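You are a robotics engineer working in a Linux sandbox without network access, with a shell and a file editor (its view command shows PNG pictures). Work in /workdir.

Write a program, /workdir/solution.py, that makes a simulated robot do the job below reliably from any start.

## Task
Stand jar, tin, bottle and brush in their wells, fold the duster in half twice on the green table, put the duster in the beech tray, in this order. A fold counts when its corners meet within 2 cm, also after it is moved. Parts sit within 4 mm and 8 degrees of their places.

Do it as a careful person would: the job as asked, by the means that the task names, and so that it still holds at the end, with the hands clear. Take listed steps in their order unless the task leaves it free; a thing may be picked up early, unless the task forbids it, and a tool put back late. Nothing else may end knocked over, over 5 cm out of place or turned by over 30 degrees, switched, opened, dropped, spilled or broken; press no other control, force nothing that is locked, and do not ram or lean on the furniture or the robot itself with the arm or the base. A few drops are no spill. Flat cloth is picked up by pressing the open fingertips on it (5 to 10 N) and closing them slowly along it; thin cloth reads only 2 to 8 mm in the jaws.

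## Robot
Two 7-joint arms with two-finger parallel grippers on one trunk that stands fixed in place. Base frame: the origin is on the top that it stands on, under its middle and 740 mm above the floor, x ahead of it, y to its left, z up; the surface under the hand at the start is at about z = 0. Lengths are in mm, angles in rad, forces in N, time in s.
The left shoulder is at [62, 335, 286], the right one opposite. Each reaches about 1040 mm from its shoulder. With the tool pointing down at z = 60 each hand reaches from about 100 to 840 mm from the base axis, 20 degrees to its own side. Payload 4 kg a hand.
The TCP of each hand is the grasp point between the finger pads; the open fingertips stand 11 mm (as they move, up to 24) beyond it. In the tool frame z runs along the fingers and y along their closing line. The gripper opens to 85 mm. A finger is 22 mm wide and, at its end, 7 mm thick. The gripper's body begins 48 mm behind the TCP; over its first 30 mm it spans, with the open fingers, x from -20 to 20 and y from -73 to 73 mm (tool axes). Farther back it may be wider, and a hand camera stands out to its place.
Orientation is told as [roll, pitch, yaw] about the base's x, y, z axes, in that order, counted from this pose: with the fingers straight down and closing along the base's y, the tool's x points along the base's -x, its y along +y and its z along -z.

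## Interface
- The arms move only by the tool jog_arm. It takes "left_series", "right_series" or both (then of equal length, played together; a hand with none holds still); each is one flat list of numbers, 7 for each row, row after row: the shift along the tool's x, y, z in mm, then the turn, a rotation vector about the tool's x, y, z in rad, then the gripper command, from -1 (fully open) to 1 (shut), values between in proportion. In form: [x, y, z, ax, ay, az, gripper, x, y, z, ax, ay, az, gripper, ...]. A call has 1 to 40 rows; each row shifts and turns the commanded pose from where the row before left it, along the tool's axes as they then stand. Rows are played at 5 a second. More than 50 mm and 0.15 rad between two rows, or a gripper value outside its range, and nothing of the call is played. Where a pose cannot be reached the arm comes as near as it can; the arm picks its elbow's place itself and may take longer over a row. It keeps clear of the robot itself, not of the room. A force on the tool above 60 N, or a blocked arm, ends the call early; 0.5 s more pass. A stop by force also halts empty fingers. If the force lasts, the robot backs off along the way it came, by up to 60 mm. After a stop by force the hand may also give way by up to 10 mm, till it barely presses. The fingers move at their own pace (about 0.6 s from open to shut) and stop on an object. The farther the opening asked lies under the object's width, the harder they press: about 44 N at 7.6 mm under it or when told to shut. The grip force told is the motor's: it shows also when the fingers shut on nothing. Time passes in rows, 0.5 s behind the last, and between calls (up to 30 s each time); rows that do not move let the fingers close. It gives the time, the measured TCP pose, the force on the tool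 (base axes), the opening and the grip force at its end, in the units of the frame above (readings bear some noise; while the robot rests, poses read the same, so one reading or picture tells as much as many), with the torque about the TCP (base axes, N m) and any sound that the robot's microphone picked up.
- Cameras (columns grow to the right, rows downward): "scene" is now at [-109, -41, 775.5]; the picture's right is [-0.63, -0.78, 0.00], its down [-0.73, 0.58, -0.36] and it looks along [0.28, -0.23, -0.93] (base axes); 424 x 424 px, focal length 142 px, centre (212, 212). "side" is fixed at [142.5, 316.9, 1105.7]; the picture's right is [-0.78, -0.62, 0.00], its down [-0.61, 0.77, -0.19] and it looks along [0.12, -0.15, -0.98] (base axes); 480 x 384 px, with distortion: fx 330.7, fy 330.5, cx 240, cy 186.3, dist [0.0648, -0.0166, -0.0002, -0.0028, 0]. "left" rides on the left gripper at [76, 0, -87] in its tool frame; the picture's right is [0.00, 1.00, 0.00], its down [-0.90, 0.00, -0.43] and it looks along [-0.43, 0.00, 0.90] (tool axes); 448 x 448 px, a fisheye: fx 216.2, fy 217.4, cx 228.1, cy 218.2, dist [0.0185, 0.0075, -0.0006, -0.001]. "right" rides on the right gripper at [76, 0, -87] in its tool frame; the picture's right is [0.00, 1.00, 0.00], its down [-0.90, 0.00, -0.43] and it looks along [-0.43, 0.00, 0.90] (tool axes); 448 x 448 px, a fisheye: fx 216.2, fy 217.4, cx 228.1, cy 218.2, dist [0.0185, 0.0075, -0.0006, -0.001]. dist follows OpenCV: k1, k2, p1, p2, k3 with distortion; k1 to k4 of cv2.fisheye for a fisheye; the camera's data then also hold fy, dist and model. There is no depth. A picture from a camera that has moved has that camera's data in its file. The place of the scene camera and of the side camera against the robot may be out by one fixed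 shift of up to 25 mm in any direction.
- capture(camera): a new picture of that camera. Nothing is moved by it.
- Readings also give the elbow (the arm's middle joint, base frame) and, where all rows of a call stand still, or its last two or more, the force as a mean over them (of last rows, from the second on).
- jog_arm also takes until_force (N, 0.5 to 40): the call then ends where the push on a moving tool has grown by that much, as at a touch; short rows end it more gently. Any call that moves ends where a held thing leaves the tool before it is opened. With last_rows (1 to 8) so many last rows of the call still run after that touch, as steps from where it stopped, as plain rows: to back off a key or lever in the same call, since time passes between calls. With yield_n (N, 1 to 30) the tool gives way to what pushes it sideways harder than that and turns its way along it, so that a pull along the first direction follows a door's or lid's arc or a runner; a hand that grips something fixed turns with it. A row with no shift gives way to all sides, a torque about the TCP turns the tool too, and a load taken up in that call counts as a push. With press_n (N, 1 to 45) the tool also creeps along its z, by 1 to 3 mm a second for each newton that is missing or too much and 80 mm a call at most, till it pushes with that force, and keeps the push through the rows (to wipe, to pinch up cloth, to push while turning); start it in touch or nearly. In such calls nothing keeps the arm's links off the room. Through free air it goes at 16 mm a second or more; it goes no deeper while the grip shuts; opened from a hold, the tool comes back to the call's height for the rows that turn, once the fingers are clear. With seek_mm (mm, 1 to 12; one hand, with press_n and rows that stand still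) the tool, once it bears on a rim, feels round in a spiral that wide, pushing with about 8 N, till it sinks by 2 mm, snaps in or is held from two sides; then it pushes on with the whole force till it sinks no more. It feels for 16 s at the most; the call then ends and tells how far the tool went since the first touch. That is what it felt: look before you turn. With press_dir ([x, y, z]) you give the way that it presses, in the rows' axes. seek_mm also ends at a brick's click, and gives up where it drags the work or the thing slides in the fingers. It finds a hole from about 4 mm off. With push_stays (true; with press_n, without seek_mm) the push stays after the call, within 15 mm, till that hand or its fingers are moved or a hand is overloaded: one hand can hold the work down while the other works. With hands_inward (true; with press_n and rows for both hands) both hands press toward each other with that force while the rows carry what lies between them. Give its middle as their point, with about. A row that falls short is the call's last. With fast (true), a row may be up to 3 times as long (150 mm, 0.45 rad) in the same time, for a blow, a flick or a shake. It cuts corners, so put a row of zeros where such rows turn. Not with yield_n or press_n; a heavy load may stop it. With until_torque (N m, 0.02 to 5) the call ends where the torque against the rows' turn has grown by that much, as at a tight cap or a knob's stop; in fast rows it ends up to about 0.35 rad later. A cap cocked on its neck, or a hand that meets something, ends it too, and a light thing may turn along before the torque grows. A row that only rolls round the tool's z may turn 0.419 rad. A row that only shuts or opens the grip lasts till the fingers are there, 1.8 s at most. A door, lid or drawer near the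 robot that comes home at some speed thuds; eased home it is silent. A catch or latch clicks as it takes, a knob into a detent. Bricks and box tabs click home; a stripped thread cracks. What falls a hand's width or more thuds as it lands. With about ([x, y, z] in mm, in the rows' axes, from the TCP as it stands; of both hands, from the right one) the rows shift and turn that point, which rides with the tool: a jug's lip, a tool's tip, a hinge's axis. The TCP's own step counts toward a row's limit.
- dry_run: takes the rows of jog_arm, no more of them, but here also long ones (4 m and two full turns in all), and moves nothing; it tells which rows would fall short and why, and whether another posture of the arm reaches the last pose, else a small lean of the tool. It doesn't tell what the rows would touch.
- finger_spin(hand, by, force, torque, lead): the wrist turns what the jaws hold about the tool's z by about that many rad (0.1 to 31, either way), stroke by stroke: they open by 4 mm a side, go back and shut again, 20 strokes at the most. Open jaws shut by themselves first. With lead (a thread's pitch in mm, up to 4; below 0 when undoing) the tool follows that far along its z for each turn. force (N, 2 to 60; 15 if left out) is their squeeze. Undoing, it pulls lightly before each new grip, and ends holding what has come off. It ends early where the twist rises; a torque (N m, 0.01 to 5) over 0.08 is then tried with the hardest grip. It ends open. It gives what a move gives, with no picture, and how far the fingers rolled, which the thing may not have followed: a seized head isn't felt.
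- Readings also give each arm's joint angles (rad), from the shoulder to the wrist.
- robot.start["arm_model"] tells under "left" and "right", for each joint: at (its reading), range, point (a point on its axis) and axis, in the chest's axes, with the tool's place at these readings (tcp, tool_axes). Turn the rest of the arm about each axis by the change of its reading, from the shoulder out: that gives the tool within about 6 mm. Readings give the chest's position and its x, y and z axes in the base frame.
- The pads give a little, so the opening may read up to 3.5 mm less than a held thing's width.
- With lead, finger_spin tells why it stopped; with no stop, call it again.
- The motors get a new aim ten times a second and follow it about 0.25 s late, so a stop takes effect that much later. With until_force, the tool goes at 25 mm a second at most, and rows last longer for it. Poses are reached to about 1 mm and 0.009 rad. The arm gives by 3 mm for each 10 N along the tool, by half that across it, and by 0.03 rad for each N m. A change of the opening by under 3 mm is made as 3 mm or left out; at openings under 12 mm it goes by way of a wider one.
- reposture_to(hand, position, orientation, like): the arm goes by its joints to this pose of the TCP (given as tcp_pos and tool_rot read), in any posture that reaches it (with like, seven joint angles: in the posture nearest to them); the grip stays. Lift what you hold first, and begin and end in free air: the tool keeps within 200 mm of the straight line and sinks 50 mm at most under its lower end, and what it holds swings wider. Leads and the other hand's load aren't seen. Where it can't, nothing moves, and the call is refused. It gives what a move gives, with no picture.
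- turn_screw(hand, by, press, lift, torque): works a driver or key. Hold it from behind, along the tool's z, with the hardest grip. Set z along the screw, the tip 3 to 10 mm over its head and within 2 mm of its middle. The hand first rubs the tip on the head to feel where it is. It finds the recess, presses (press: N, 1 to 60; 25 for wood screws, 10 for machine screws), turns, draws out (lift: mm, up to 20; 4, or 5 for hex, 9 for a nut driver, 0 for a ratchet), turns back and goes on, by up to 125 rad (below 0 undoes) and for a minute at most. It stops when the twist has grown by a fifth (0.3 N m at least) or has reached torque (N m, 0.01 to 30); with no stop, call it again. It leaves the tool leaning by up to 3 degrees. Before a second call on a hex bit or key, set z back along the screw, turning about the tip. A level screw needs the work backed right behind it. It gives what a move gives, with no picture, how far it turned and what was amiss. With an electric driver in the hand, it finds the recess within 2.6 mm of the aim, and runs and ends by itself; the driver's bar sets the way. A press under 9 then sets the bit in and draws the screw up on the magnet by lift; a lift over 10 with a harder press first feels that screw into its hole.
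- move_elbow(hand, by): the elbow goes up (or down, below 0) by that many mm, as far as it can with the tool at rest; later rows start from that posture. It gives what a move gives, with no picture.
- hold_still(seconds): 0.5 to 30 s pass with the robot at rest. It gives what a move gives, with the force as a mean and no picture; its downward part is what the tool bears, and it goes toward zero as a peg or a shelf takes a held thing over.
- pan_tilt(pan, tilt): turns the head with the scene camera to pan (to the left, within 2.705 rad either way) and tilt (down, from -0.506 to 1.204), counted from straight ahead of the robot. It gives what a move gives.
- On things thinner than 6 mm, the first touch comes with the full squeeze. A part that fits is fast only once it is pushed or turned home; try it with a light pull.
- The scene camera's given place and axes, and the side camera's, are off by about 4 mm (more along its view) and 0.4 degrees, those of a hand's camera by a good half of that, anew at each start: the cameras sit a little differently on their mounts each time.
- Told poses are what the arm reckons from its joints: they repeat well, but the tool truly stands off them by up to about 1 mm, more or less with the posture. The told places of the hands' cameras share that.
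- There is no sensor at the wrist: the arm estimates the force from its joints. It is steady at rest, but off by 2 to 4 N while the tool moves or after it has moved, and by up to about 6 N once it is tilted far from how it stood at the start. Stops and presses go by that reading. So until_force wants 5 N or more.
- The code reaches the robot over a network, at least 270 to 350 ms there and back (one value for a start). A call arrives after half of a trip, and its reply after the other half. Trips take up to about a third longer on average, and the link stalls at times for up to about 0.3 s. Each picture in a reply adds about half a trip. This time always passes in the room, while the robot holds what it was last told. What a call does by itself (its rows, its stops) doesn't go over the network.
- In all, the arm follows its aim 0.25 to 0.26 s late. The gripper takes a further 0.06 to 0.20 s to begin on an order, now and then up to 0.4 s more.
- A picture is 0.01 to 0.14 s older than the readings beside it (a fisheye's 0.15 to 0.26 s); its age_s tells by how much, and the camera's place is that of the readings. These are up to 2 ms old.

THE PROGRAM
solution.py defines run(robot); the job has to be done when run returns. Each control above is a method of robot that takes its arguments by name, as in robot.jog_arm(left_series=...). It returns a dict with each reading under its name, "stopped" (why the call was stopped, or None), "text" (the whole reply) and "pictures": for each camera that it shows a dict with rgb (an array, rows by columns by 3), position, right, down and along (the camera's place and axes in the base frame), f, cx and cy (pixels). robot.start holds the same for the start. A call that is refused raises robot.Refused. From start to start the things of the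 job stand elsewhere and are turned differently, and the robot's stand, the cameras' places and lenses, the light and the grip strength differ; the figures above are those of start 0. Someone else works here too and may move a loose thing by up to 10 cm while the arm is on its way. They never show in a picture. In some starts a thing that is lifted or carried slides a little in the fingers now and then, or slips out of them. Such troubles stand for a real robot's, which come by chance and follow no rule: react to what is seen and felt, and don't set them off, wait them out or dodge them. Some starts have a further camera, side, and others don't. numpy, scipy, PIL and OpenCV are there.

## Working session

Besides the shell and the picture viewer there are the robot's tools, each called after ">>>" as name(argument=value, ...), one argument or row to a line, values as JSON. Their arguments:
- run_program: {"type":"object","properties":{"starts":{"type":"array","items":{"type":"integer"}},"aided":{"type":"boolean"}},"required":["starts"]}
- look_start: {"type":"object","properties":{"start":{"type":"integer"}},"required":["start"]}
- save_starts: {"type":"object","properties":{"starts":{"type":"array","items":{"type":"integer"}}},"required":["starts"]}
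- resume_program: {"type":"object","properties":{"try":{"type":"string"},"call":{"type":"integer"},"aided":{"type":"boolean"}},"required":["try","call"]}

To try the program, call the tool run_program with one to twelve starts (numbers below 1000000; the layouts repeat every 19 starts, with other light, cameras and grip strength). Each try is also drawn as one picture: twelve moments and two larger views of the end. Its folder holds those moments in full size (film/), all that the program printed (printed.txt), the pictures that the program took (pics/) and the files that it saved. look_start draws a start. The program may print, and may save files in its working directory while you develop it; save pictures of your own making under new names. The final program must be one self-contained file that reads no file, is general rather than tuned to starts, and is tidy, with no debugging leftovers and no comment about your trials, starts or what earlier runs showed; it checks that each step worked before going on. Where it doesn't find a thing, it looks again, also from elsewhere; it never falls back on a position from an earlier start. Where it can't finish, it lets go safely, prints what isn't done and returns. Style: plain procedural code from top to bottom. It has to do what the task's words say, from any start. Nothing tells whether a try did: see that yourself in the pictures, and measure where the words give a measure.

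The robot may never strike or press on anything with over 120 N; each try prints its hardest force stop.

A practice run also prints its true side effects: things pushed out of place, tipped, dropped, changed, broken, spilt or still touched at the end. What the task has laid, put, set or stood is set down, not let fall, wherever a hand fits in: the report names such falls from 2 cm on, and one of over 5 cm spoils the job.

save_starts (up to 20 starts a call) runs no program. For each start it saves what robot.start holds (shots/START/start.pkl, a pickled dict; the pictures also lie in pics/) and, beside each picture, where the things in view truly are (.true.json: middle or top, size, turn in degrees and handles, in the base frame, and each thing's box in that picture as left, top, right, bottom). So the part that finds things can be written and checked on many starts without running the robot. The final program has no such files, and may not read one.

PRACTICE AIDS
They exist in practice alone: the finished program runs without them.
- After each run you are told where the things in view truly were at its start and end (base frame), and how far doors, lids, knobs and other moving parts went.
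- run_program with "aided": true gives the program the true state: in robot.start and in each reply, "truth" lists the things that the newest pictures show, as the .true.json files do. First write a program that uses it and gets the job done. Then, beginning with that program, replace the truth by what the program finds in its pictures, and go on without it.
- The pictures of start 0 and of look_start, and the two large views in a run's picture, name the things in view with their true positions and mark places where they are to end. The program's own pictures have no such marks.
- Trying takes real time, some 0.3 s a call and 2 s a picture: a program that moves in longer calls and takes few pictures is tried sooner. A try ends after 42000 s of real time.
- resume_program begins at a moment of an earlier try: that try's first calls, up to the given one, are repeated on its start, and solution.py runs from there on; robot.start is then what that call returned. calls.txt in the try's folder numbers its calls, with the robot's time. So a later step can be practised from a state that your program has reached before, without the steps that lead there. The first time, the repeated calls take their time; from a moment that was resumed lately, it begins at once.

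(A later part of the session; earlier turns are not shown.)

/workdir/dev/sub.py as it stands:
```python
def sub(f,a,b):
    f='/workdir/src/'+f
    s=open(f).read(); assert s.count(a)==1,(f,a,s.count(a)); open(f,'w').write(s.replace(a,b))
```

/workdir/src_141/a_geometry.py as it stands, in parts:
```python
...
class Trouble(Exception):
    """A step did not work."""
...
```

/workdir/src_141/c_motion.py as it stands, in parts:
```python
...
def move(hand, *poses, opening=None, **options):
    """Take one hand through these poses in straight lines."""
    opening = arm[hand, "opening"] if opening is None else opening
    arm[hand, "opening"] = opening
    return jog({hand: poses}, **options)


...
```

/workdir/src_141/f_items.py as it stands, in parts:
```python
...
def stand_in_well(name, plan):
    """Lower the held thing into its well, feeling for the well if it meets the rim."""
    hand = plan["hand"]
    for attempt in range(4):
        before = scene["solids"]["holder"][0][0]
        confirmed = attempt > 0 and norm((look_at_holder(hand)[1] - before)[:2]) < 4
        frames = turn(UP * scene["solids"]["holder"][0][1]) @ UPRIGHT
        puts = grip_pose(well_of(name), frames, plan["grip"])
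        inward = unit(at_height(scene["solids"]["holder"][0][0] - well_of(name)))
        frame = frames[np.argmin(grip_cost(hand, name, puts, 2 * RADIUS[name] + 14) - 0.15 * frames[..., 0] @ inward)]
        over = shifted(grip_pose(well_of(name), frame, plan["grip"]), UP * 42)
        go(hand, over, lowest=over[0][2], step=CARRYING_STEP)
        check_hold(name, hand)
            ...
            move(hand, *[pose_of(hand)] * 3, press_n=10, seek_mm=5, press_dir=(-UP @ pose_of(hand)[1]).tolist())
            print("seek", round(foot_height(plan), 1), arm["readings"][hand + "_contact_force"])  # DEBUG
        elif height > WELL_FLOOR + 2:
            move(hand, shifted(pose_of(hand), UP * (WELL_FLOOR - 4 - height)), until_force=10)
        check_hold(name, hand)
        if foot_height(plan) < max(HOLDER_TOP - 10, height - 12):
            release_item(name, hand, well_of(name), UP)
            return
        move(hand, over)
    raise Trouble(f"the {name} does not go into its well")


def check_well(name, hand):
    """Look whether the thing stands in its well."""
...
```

```bash
cd /workdir; cat > /tmp/e.py <<'EOF'
exec(open('/workdir/dev/sub.py').read())
sub('f_items.py','''    hand = plan["hand"]
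    for attempt in range(4):
        before =''','''    hand, misses = plan["hand"], 0
    for attempt in range(4):
        before =''')
sub('f_items.py','''        move(hand, over)
    raise Trouble(f"the {name} does not go into its well")''','''        move(hand, over)
        misses += 1
        if misses == 2:
            break
    raise Trouble(f"the {name} does not go into its well")''')
EOF
python3 /tmp/e.py; cat src/j_duster.py; cat src/z_run.py
```

```text
# ---------------------------------------------------------------- spreading, folding and putting away

# How two hands lift and lay the cloth: the distance between them, the cloth's width and hanging length, its drag and how that
# is shared out, how far they draw back as they lift, how far the first wrist leans outward at the pinch, how far both lean ahead
# as the laying begins and ends (which keeps the lower layers from ending short), how deep they press, how often they may try,
# the least and the most that the first should hold, their openings before and after, and their pace.
SPREAD = dict(span=200.0, width=DUSTER, hang=DUSTER - 38, drag=130.0, shares=EARLY_DRAG, draw=90.0, tilt=0.0, leads=(0.0, -0.35),
              depth=1.0, tries=3, thickness=(0.0, 85.0), opening=PINCH_OPENING, release=30.0, step=30.0)
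STRETCH = dict(SPREAD, span=330.0, width=380.0, hang=250.0, drag=40.0, shares=EVEN_DRAG, draw=0.0, leads=(0.0, 0.0))
FIRST_FOLD = dict(STRETCH, span=278.0, width=DUSTER + 24, hang=150.0, drag=150.0, tries=1, release=26.0, step=25.0)
TURN_OVER = dict(FIRST_FOLD, hang=206.0, drag=110.0, shares=EARLY_DRAG, tries=2)
SECOND_FOLD = dict(FIRST_FOLD, span=130.0, width=DUSTER / 2 + 30, hang=155.0, tilt=0.4, leads=(0.55, 0.62),
                   depth=2.0, thickness=(3.3, 8.0), opening=48.0, release=20.0, step=15.0)
# The width of the strip that keeps its face up when the duster is turned over.
STRIP = 100.0
# The lower half of a fold tends to end short, so the line that it hangs from is moved this far into the upper one.
FOLD_SHIFT = 2.5
# How far inside the hem the corners of the tilted fingertips stand.
HEM_BITE = 6.0
# The drags for a fold, each with its price: the shorter ones are for where there is little room.
FOLD_DRAGS = (150.0, 0.0), (110.0, 0.6), (70.0, 1.6)
# A pinch near a corner would tuck it under, so it keeps this far from the crosses.
CORNER_CLEARANCE = 32.0
# For each number of folds: from how far the duster is looked at, and how thick it lies.
LOOKS = (400.0, 2.0), (320.0, 4.0), (240.0, 6.0)
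# The time, in seconds, after which the program gives up.
TIME_LIMIT = 9000.0


def clear_part(sight, trace):
    """The part of a trace that is not near a corner, nor near an end where a corner may be hidden."""
    along = 4.0 * np.arange(len(trace))
    from_end = np.minimum(along, along[::-1])
    clear, apart = from_end >= 44, np.ones(len(trace), bool)
    for _, place, _ in sight["crosses"]:
        index = np.argmin(norm(trace - place))
        if norm(trace[index] - place) < 8 and from_end[index] < 40:
            clear |= (from_end >= 16) & (np.abs(along - along[index]) < CROSSES_APART - 2 * CORNER_CLEARANCE)
        apart &= norm(trace - place) > CORNER_CLEARANCE
    usable = np.flatnonzero(clear & apart)
    return trace[usable[0]:usable[-1] + 1] if len(usable) else trace[:0]


def body_side(sight, point, line):
    """The direction across the line in which more of the cloth lies."""
    side = across(unit(line))
    return side * (1 if side @ (at_height(sight["points"][sight["mask"]].mean(0)) - point) > 0 else -1)


def edge_holds(sight, sharp, spreads):
    """Pairs of points on one stripe: (cost, points, their ways to each other, the length of stripe between them).

    The corners of the edge that is held stay as they are, while the other two are drawn out. So sharp ones are best held,
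    and the more spreads have been made in a row, the less is to be had from the edge that was held last.
    """
    pairs = []
    for trace in sight["traces"][:4]:
        part, gain = clear_part(sight, trace), 0.8 * sum(norm(trace - place).min() < 12 for place in sharp)
        if spreads and norm(trace - scene["last held"]).min() < 40:
            gain -= 0.5 * spreads
        count = min(len(part), int(SPREAD["span"] / 4) + 1)
        for length in {count, min(count, 36)}:
            for first in {0, len(part) - length} if length < count else {(len(part) - length) // 2}:
                piece = part[first:first + length]
                if length > 29 and norm(piece[0] - piece[-1]) > 112:
                    span = 4.0 * (length - 1)
                    inwards = unit(piece[8] - piece[0]), unit(piece[-9] - piece[-1])
                    pairs.append(((SPREAD["span"] - span) / 50 - gain + DICE.uniform(0, 0.4), piece[[0, -1]], inwards, span))
    return sorted(pairs, key=lambda pair: pair[0])


def far_holds(sight):
    """Pairs of points far apart that lie near the hem, or at the ends of the heap: (cost, points)."""
    places = [(0.0, point) for trace in sight["traces"] if len(clear_part(sight, trace)) for point in clear_part(sight, trace)[[0, -1]]]
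    places += [(1 - score, place + way * CORNER_CLEARANCE) for score, place, ways in sight["crosses"] for way in ways]
    cloth = at_height(sight["points"][sight["mask"]])
    for way in heading(sight["box"][1] + np.arange(8) * np.pi / 4):
        ring = cloth[np.abs(norm(cloth - cloth[np.argmax(cloth @ way)]) - 66) < 4]
        places.append((0.8, ring.mean(0)))
    inner = ndimage.binary_erosion(sight["mask"], iterations=4).astype(np.float32)
    places = [(doubt + DICE.uniform(0, 0.3), point) for doubt, point in places if read_at(sight, inner, point) > 0.5
              and all(norm(point - place) > CORNER_CLEARANCE - 3 for _, place, _ in sight["crosses"])]
    pairs = [(doubt_a + doubt_b + max(STRETCH["span"] - norm(b - a), 0) / 80, np.array([a, b]))
             for (doubt_a, a), (doubt_b, b) in itertools.combinations(places, 2) if 130 < norm(b - a) < STRETCH["span"] + 20]
    return sorted(pairs, key=lambda pair: pair[0])


def plan_spread(sight, pairs, inset):
    """The best plan to lift the duster by one edge, pinching this far inside one of these pairs of points, and lay it out flat."""
    best = {"cost": np.inf}
    if not pairs:
        return best
    ends, ways, costs = pair_lanes(SPREAD)
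    middles = ends - ways * CROSSES_APART / 2
    costs = costs + np.minimum(line_cost(middles, across(ways), FIRST_FOLD), 0.5 + line_cost(middles, ways, FIRST_FOLD))
    for cost, points, inwards, span in pairs:
        if cost + 0.3 < best["cost"]:
            body = body_side(sight, np.mean(points, 0), points[1] - points[0])
            plan = plan_pair(points + body * inset, inwards, body, dict(SPREAD, span=span), ends, ways, costs - costs.min())
            print("edge", round(span), round(cost, 2), round(plan["cost"], 2))  # DEBUG
            best = min(best, dict(plan, cost=plan["cost"] + cost), key=lambda option: option["cost"])
    return best


def plan_stretch(sight):
    """The best plan to lift the duster by two points far apart: pulled taut, it falls into one plain fold and shows an edge."""
    best, (ends, ways, costs) = {"cost": np.inf}, pair_lanes(STRETCH)
    costs = costs + np.minimum(*(line_cost(ends - ways * 100 + across(ways) * sign * 80, unit(ways + across(ways) * sign), SPREAD)
                                 for sign in (1, -1)))
    for (cost, points), sign in itertools.product(far_holds(sight)[:10], (1, -1)):
        if cost + 0.3 < best["cost"]:
            line = unit(points[1] - points[0])
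            plan = plan_pair(points, (line, -line), across(line) * sign, STRETCH, ends, ways, costs - costs.min())
            best = min(best, dict(plan, cost=plan["cost"] + cost), key=lambda option: option["cost"])
    return best


def single_holds(sight):
    """Points to lift the duster by with one hand: (cost, point, the direction to the hem). Best is an end of a long stripe."""
    holds_found = []
    for trace in sight["traces"]:
        part = clear_part(sight, trace)
        for point in part[[0, len(part) // 2, -1]] if len(part) else []:
            index = np.argmin(norm(trace - point))
            hem = -body_side(sight, point, trace[index + 4] - trace[index - 4])
            holds_found.append((-max(index, len(trace) - index) / 50 - len(trace) / 100, point, hem))
    for score, place, ways in sight["crosses"]:
        holds_found += [(-score / 2, place + way * CORNER_CLEARANCE, -other) for way, other in (ways, ways[::-1])]
    inner = at_height(sight["points"][ndimage.binary_erosion(sight["mask"], iterations=12)])
    for point in DICE.permutation(inner)[:20]:
        if all(norm(point - place) > 2 * CORNER_CLEARANCE for _, place, _ in sight["crosses"]):
            holds_found.append((1 - norm(point - sight["box"][0]) / 200, point, unit(point - sight["box"][0])))
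    if not holds_found:
        raise Trouble("the duster shows no place to take it by")
    return holds_found


def hang_and_lay(sight):
    """Lift the duster with one hand until it hangs, and draw it out, edges upward, where both hands reach it."""
    hang = 1.25 * DUSTER
    hold_costs, points, hems = (np.repeat(part, 12, 0) for part in zip(*single_holds(sight)))
    turns = np.tile(np.arange(12) * np.pi / 6, len(points) // 12)
    hold_costs = hold_costs + 0.5 * np.cos(turns) ** 2 + DICE.uniform(0, 0.3, len(turns))
    options = []
    for hand in HANDS:
        takes = pinching(hand, points, angle_of(hems) + turns)
        take_costs = solo_cost(hand, takes) + footing_cost(takes)
        if take_costs.min() > 4:
            continue
        ends, ways, costs = lanes(hang, 30.0, 190.0, [hand])
        waists = [ends - ways * back for back in (0, 0.7 * hang)]
        costs = costs + sum(reach_cost(each, waist) for each in HANDS for waist in waists) / 2 + reach_cost(hand, ends - ways * hang)
        ends, ways, costs = best_lanes(ends, ways, costs)
        costs = costs + line_cost(ends - ways * 150, ways, dict(STRETCH, span=300.0)) + DICE.uniform(0, 0.2, len(costs))
        tips = laying_tips(ends, ways, hang, 30.0, EVEN_DRAG)
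        facings = angle_of(-ways)[:, None] + turns[:12, None, None]
        paths = holding(hand, tips + 0 * facings[..., None], facings)
        lay_costs = costs + solo_cost(hand, paths).max(-1)
        twists = 0.5 * (1 - np.cos(turns[:, None] - turns[:12]))
        total = (hold_costs + take_costs)[:, None] + twists + lay_costs.min(1)
        take, spin = np.unravel_index(np.argmin(total), total.shape)
        lane = np.argmin(lay_costs[spin])
        options.append((total.min(), hand, (takes[0][take], takes[1][take]), (paths[0][spin, lane], paths[1][spin, lane]),
                        ends[lane] - ways[lane] * hang / 2))
    if not options:
        raise Trouble("no hand can get at the duster")
    cost, hand, take, path, middle = min(options, key=lambda option: option[0])
    print("hang", hand, round(cost, 2), tips_of(take).round(), "->", tips_of(path)[[0, -1]].round().tolist())  # DEBUG
    pinch({hand: take})
    carry_alone(hand, sight["box"][0], path, hang + 130, 30.0)
    expect_duster(middle)
    let_go([hand])


def plan_turn_over(sight, corner):
    """The cloth is to hang from a line near an edge that is far from this corner, and be laid with the corner's underside up."""
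    best, (middle, angle), (ends, ways, costs) = {"cost": np.inf}, sight["box"][:2], pair_lanes(TURN_OVER)
    costs = costs + line_cost(ends - ways * (STRIP - HEM), across(ways), SPREAD)
    for body in heading(angle + np.arange(4) * np.pi / 2):
        if body @ corner["outward"] < 0:
            base, line = middle + body * (extent(sight, middle, body) - STRIP), across(body)
            points, side = [base + way * (extent(sight, base, way) - 18) for way in (-line, line)], np.sign(line @ corner["outward"])
            tips = ends - ways * TURN_OVER["hang"] - across(ways) * side * DUSTER / 2
            total = costs + lying_cost(tips[:, None]) + np.minimum(*(reach_cost(hand, tips) for hand in HANDS))
            plan = plan_pair(points, (line, -line), body, dict(TURN_OVER, span=norm(points[1] - points[0])), ends, ways, total - costs.min())
            best = min(best, dict(plan, side=side), key=lambda option: option["cost"])
    return best


def untuck(sight, corner):
    """Bring out a tip that is tucked in under the spread duster. Tells whether the hands could get at it.

    A crease stays in this cloth until it is bent back. So the corner is laid with its underside up, its tip is bent back
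    from that side, and the duster is spread again by the strip that has kept its face up.
    """
    plan = plan_turn_over(sight, corner)
    print("turn plan", round(plan["cost"], 2))  # DEBUG
    if plan["cost"] > 7:
        return False
    record("curled", sight, corner)  # DEBUG
    lift_and_lay(plan)
    sight, way = look_at_duster(*LOOKS[0]), plan["way"]
    corner = look_at_tip(sight, max(corners_of(sight), key=lambda each: each["outward"] @ (-way - across(way) * plan["side"])))
    record("turned", sight, corner)  # DEBUG
    if CREASE - 4 < corner["short"] < 50:
        stroke_out(corner)
    if BENT < corner["short"] < 50:
        bend_back(corner, 5.5)
    front = np.max(sight["outline"] @ way)
    strip = dict(sight, mask=sight["mask"] & (sight["points"] @ way > front - 40),
                 traces=[trace for trace in sight["traces"] if np.abs(trace @ way - front + STRIP - HEM).max() < 40])
    plan = plan_spread(strip, edge_holds(strip, [], 0), 0.0)
    print("back plan", round(plan["cost"], 2))  # DEBUG
    if plan["cost"] < 9:
        lift_and_lay(plan)
    return True


def flatten_limp_tips(sight, corners):
    """Two opposite corners of the cloth are limp, and look a little blunt. Note which, and flatten their tips if they are bent."""
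    corners = [look_at_tip(sight, corner) for corner in corners]
    record("rises", sight, dict(short=[c["short"] for c in corners], tips=np.array([c["tip"] for c in corners])))  # DEBUG
    limp = max(corners[::2], corners[1::2], key=lambda pair: sum(min(corner["short"], 2 * BENT) for corner in pair))
    scene["limp diagonal"] = limp[0]["outward"]
    for corner in limp:
        if corner["short"] > BENT:
            bend_back(corner, 6.5)


def plan_first_fold(lines):
    """The cloth is to hang from one of these middle lines, so that its halves fall together, and be laid down like that."""
    best, floor = {"cost": np.inf}, np.inf
    for drag, price in FOLD_DRAGS:
        if price + 0.3 > best["cost"]:
            break
        ends, ways, costs = pair_lanes(dict(FIRST_FOLD, drag=drag))
        costs = costs + price + line_cost(ends - ways * DUSTER / 4, ways, SECOND_FOLD)
        floor = min(floor, costs.min())
        for (doubt, points, inward), sign in itertools.product(lines, (1, -1)):
            body = inward * sign
            a, b = points + body * FOLD_SHIFT
            line = unit(b - a)
            style = dict(FIRST_FOLD, drag=drag, span=min(norm(b - a), CROSSES_APART) + 12)
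            plan = plan_pair((a - 6 * line, b + 6 * line), (line, -line), body, style, ends, ways, costs)
            plan.update(cost=plan["cost"] + doubt / 10 + 0.2 * (sign < 0),
                        limp_side=np.sign(np.prod([body, across(body)] @ scene["limp diagonal"])))
            plan.update(doubt=doubt, sign=sign)  # DEBUG
            best = min(best, plan, key=lambda option: option["cost"])
    return dict(best, floor=floor)


def look_at_hem(half):
    """Look closely at the middle of the half-folded duster's hem, and give the place where it ends."""
    hem, inward, steps = at_height(half["hem"], ground(half["hem"]) + 2), half["inward"], np.arange(-15, 14, 0.5)
    view = look_at(hem, 150)
    points = hem + inward * steps[:, None] + across(inward) * np.linspace(-22, 22, 23)[:, None, None]
    blue = sample(view["blue"], project(view, points)).mean(0)
    return half["hem"] + inward * np.clip(steps[0] + 0.5 * np.sum(1 - blue[steps < 8] / (np.median(blue[steps > 6]) + 0.01)), -5, 5)


def plan_second_fold(half):
    """The same for the half-folded cloth. A tilted pinch right at the hem gathers both its layers alike.

    The upper layer's limp corner is to end on top, in sight: at the bottom it would be dragged over the table and tucked in.
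    """
    limp_end = across(-half["inward"]) * scene["limp side"]
    points = look_at_hem(half) + half["inward"] * (HEM_BITE + 11 * math.cos(SECOND_FOLD["tilt"])), half["fold"] - half["inward"] * 12
    line = unit(points[1] - points[0])
    best = {"cost": np.inf}
    for drag, price in FOLD_DRAGS:
        if price + 0.3 > best["cost"]:
            break
        style = dict(SECOND_FOLD, drag=drag, span=norm(points[1] - points[0]))
        ends, ways, costs = pair_lanes(style)
        costs = costs + price + stowing_costs(ends, ways) / 2
        plans = [plan_pair(points, (line, -line), body, style, ends, ways, costs + 4 * (body @ limp_end < 0))
                 for body in (across(line), -across(line))]
        best = min(best, *plans, key=lambda option: option["cost"])
    return best


def release_duster():
    """After a mishap: set the cloth down and lift the hands clear."""
    shut = [hand for hand in HANDS if arm[hand, "opening"] < 1]
    if shut:
        expect_duster(np.mean([pose_of(hand)[0] for hand in shut], 0))
    if any(holds(hand) for hand in shut):
        let_go(shut)
    low = [hand for hand in HANDS if pose_of(hand)[0][2] < 130]
    for hand in HANDS:
        arm[hand, "opening"] = max(arm[hand, "opening"], 30.0)
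    if low:
        jog({hand: [pose_of(hand), (at_height(pose_of(hand)[0], 140), pose_of(hand)[1])] for hand in low})
    part_hands()


def time_left():
    return TIME_LIMIT - arm["readings"]["time_s"]


def fold_once(sight, tries):
    """Make the first fold if the duster lies flat with its tips out, and else take it a step nearer to that. Tells whether it was made."""
    corners, hurried = corners_of(sight) if sight["area"] > 0.8 else [], time_left() < 700
    sharp = [corner["cross"] for corner in corners if corner["sharp"] or hurried and corner["cross"] is not None]
    curled = sorted((corner for corner in corners if corner["curled"]), key=lambda corner: -corner["short"])
    tries["flat"] += len(sharp) == 4
    lines = [line for line in middle_lines(sight, sharp) if len(sharp) + hurried > 3 and line[0] < min(9 + 2 * tries["flat"], 14)]
    if lines and not tries["tips"]:
        tries["tips"], tries["flat"] = 1, tries["flat"] - 1
        flatten_limp_tips(sight, corners)
        return False
    tries["tips"] = 0
    plan = plan_first_fold(lines) if lines else None
    if plan and plan["cost"] < plan["floor"] + 4 + tries["flat"]:
        record("flat", sight, plan)  # DEBUG
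        scene["limp side"] = plan["limp_side"]
        lift_and_lay(plan)
        return True
    # A small curl outlasts any spreading. If it outlasts a stroke from above too, the tip is tucked under.
    stubborn = bool(curled) and is_flat(sight) and not hurried and (curled[0]["short"] < CREASE + 2 or tries["spreads"] > 2)
    tries["stroked"] = stubborn and not tries["stroked"]
    if tries["stroked"]:
        for corner in curled:
            stroke_out(corner)
    elif stubborn and untuck(sight, curled[0]):
        tries["spreads"] = 0
    else:
        open_out(sight, sharp, tries)
    return False


def open_out(sight, sharp, tries):
    """Lift the duster by the best hold that it offers, and lay it out."""
    in_vain, spreads = tries["edges"] if sight["area"] < 0.6 else 0, tries["spreads"]
    tries["edges"] = tries["spreads"] = 0
    if in_vain > 1 or is_quarter(sight) and open_corner(sight) or sight["area"] < 0.34 and over_tray(sight):
        hang_and_lay(sight)
        return
    edge = plan_spread(sight, edge_holds(sight, sharp, spreads), 16.0 * (in_vain > 0 or half_of(sight) is not None))
    stretch = plan_stretch(sight) if edge["cost"] > 5 else edge
    plan = stretch if stretch["cost"] < edge["cost"] - 2 - 4 * (sight["area"] > 0.6) else edge
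    if plan["cost"] < 7 + 3 * sight["area"] and (plan is edge or tries["stretches"] < 2):
        tries["edges"], tries["spreads"], tries["stretches"] = (in_vain + 1, spreads + 1, 0) if plan is edge else (0, 0, tries["stretches"] + 1)
        scene["last held"] = plan["middle"] + plan["way"] * plan["hang"] / 2
        lift_and_lay(plan)
    else:
        tries["stretches"] = 0
        hang_and_lay(sight)


def fold_again(sight):
    """Make the second fold, if the first one is good. Tells whether it was made."""
    half = half_of(sight)
    record(1, sight, half)  # DEBUG
    if half is None or half["error"] > 24:
        return False
    plan = plan_second_fold(half)
    print("second plan", round(plan["cost"], 2))  # DEBUG
    if plan["cost"] > 12:
        return False
    scene["last fold"] = plan["way"]
    lift_and_lay(plan)
    return True


def allowed_gap():
    """The greatest estimated gap between the corners that is let pass. It leaves a margin as long as there is time to do better."""
    return np.interp(time_left(), (800, 2000, 4000, 8000), (28.0, 18.0, 15.0, 13.5))


def move_quarter(sight, corner, tries):
    """Flatten the twice folded duster's top tip if it stands up, or take it to the tray if its corners meet. Tells whether it did."""
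    in_tray = over_tray(sight)
    if corner["rise"] > 3 and corner["gap"] < 30 and not tries["bends", in_tray]:
        tries["bends", in_tray] += 1
        bend_back(corner, 9.5)
    elif corner["gap"] < max(allowed_gap(), UNSURE_GAP - 1) and not in_tray and tries["scoops"] < 3:
        tries["scoops"] += 1
        stow(sight, 6.0 * (tries["scoops"] - 1))
    else:
        return False
    return True


def fold_and_stow():
    """Spread the duster, fold it twice and lay it in the tray. After each step it is looked at; a bad fold is made anew."""
    folds, mishaps, tries = 0, 0, collections.Counter()
    while mishaps < 12 and time_left() > 0:
        try:
            if mishaps:
                release_duster()
            sight = look_at_duster(*LOOKS[folds])
            if folds == 0:
                record(0, sight, None)  # DEBUG
                folds = int(fold_once(sight, tries))
            elif folds == 1:
                # A second fold that goes wrong leaves the first one out of shape too.
                folds, tries = 0, collections.Counter()
                folds = 2 * fold_again(sight)
            else:
                corner = judge_corner(sight)
                record(2, sight, corner)  # DEBUG
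                if corner["gap"] < allowed_gap() and inside_tray(sight):
                    return
                folds = 2 * move_quarter(sight, corner, tries)
            mishaps = 0
        except Trouble as trouble:
            print(f"Looking again: {trouble}.")
            mishaps += 1
    raise Trouble("the duster could not be folded and put away")


# ---------------------------------------------------------------- the job

def get_ready():
    """Before the fine work on the duster: measure both hands' cameras, and the tray's place."""
    try:
        for hand in HANDS:
            calibrate(hand)
        look_at_tray()
    except Trouble as trouble:
        print(f"Going on with rougher measures: {trouble}.")


def check_wells():
    """Look whether the four things still stand in their wells, and stand them in again if not."""
    hand = min(HANDS, key=lambda each: norm(scene["solids"]["holder"][0][0] - SHOULDER[each]) + 1000 * ((each, "mount") not in scene))
    try:
        for name in BANDS:
            check_well(name, hand)
    except Trouble as trouble:
        print(f"Looking again: {trouble}.")
        scene["surveyed"] = False
        stand_in_wells()


def run(robot):
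    to_do = ["standing jar, tin, bottle and brush in their wells", "folding the duster twice and putting it in the tray"]
    try:
        begin(robot)
        stand_in_wells()
        to_do.pop(0)
        get_ready()
        fold_and_stow()
        to_do = ["the last check of the wells"]
        check_wells()
        print("Done.")
    except Trouble as trouble:
        print(f"Giving up: {trouble}. Not done: {'; '.join(to_do)}.")
    try:
        if "park" in scene:
            release_duster()
            for hand in HANDS:
                park(hand)
    except Trouble as trouble:
        print(f"The hands are not parked: {trouble}.")
```

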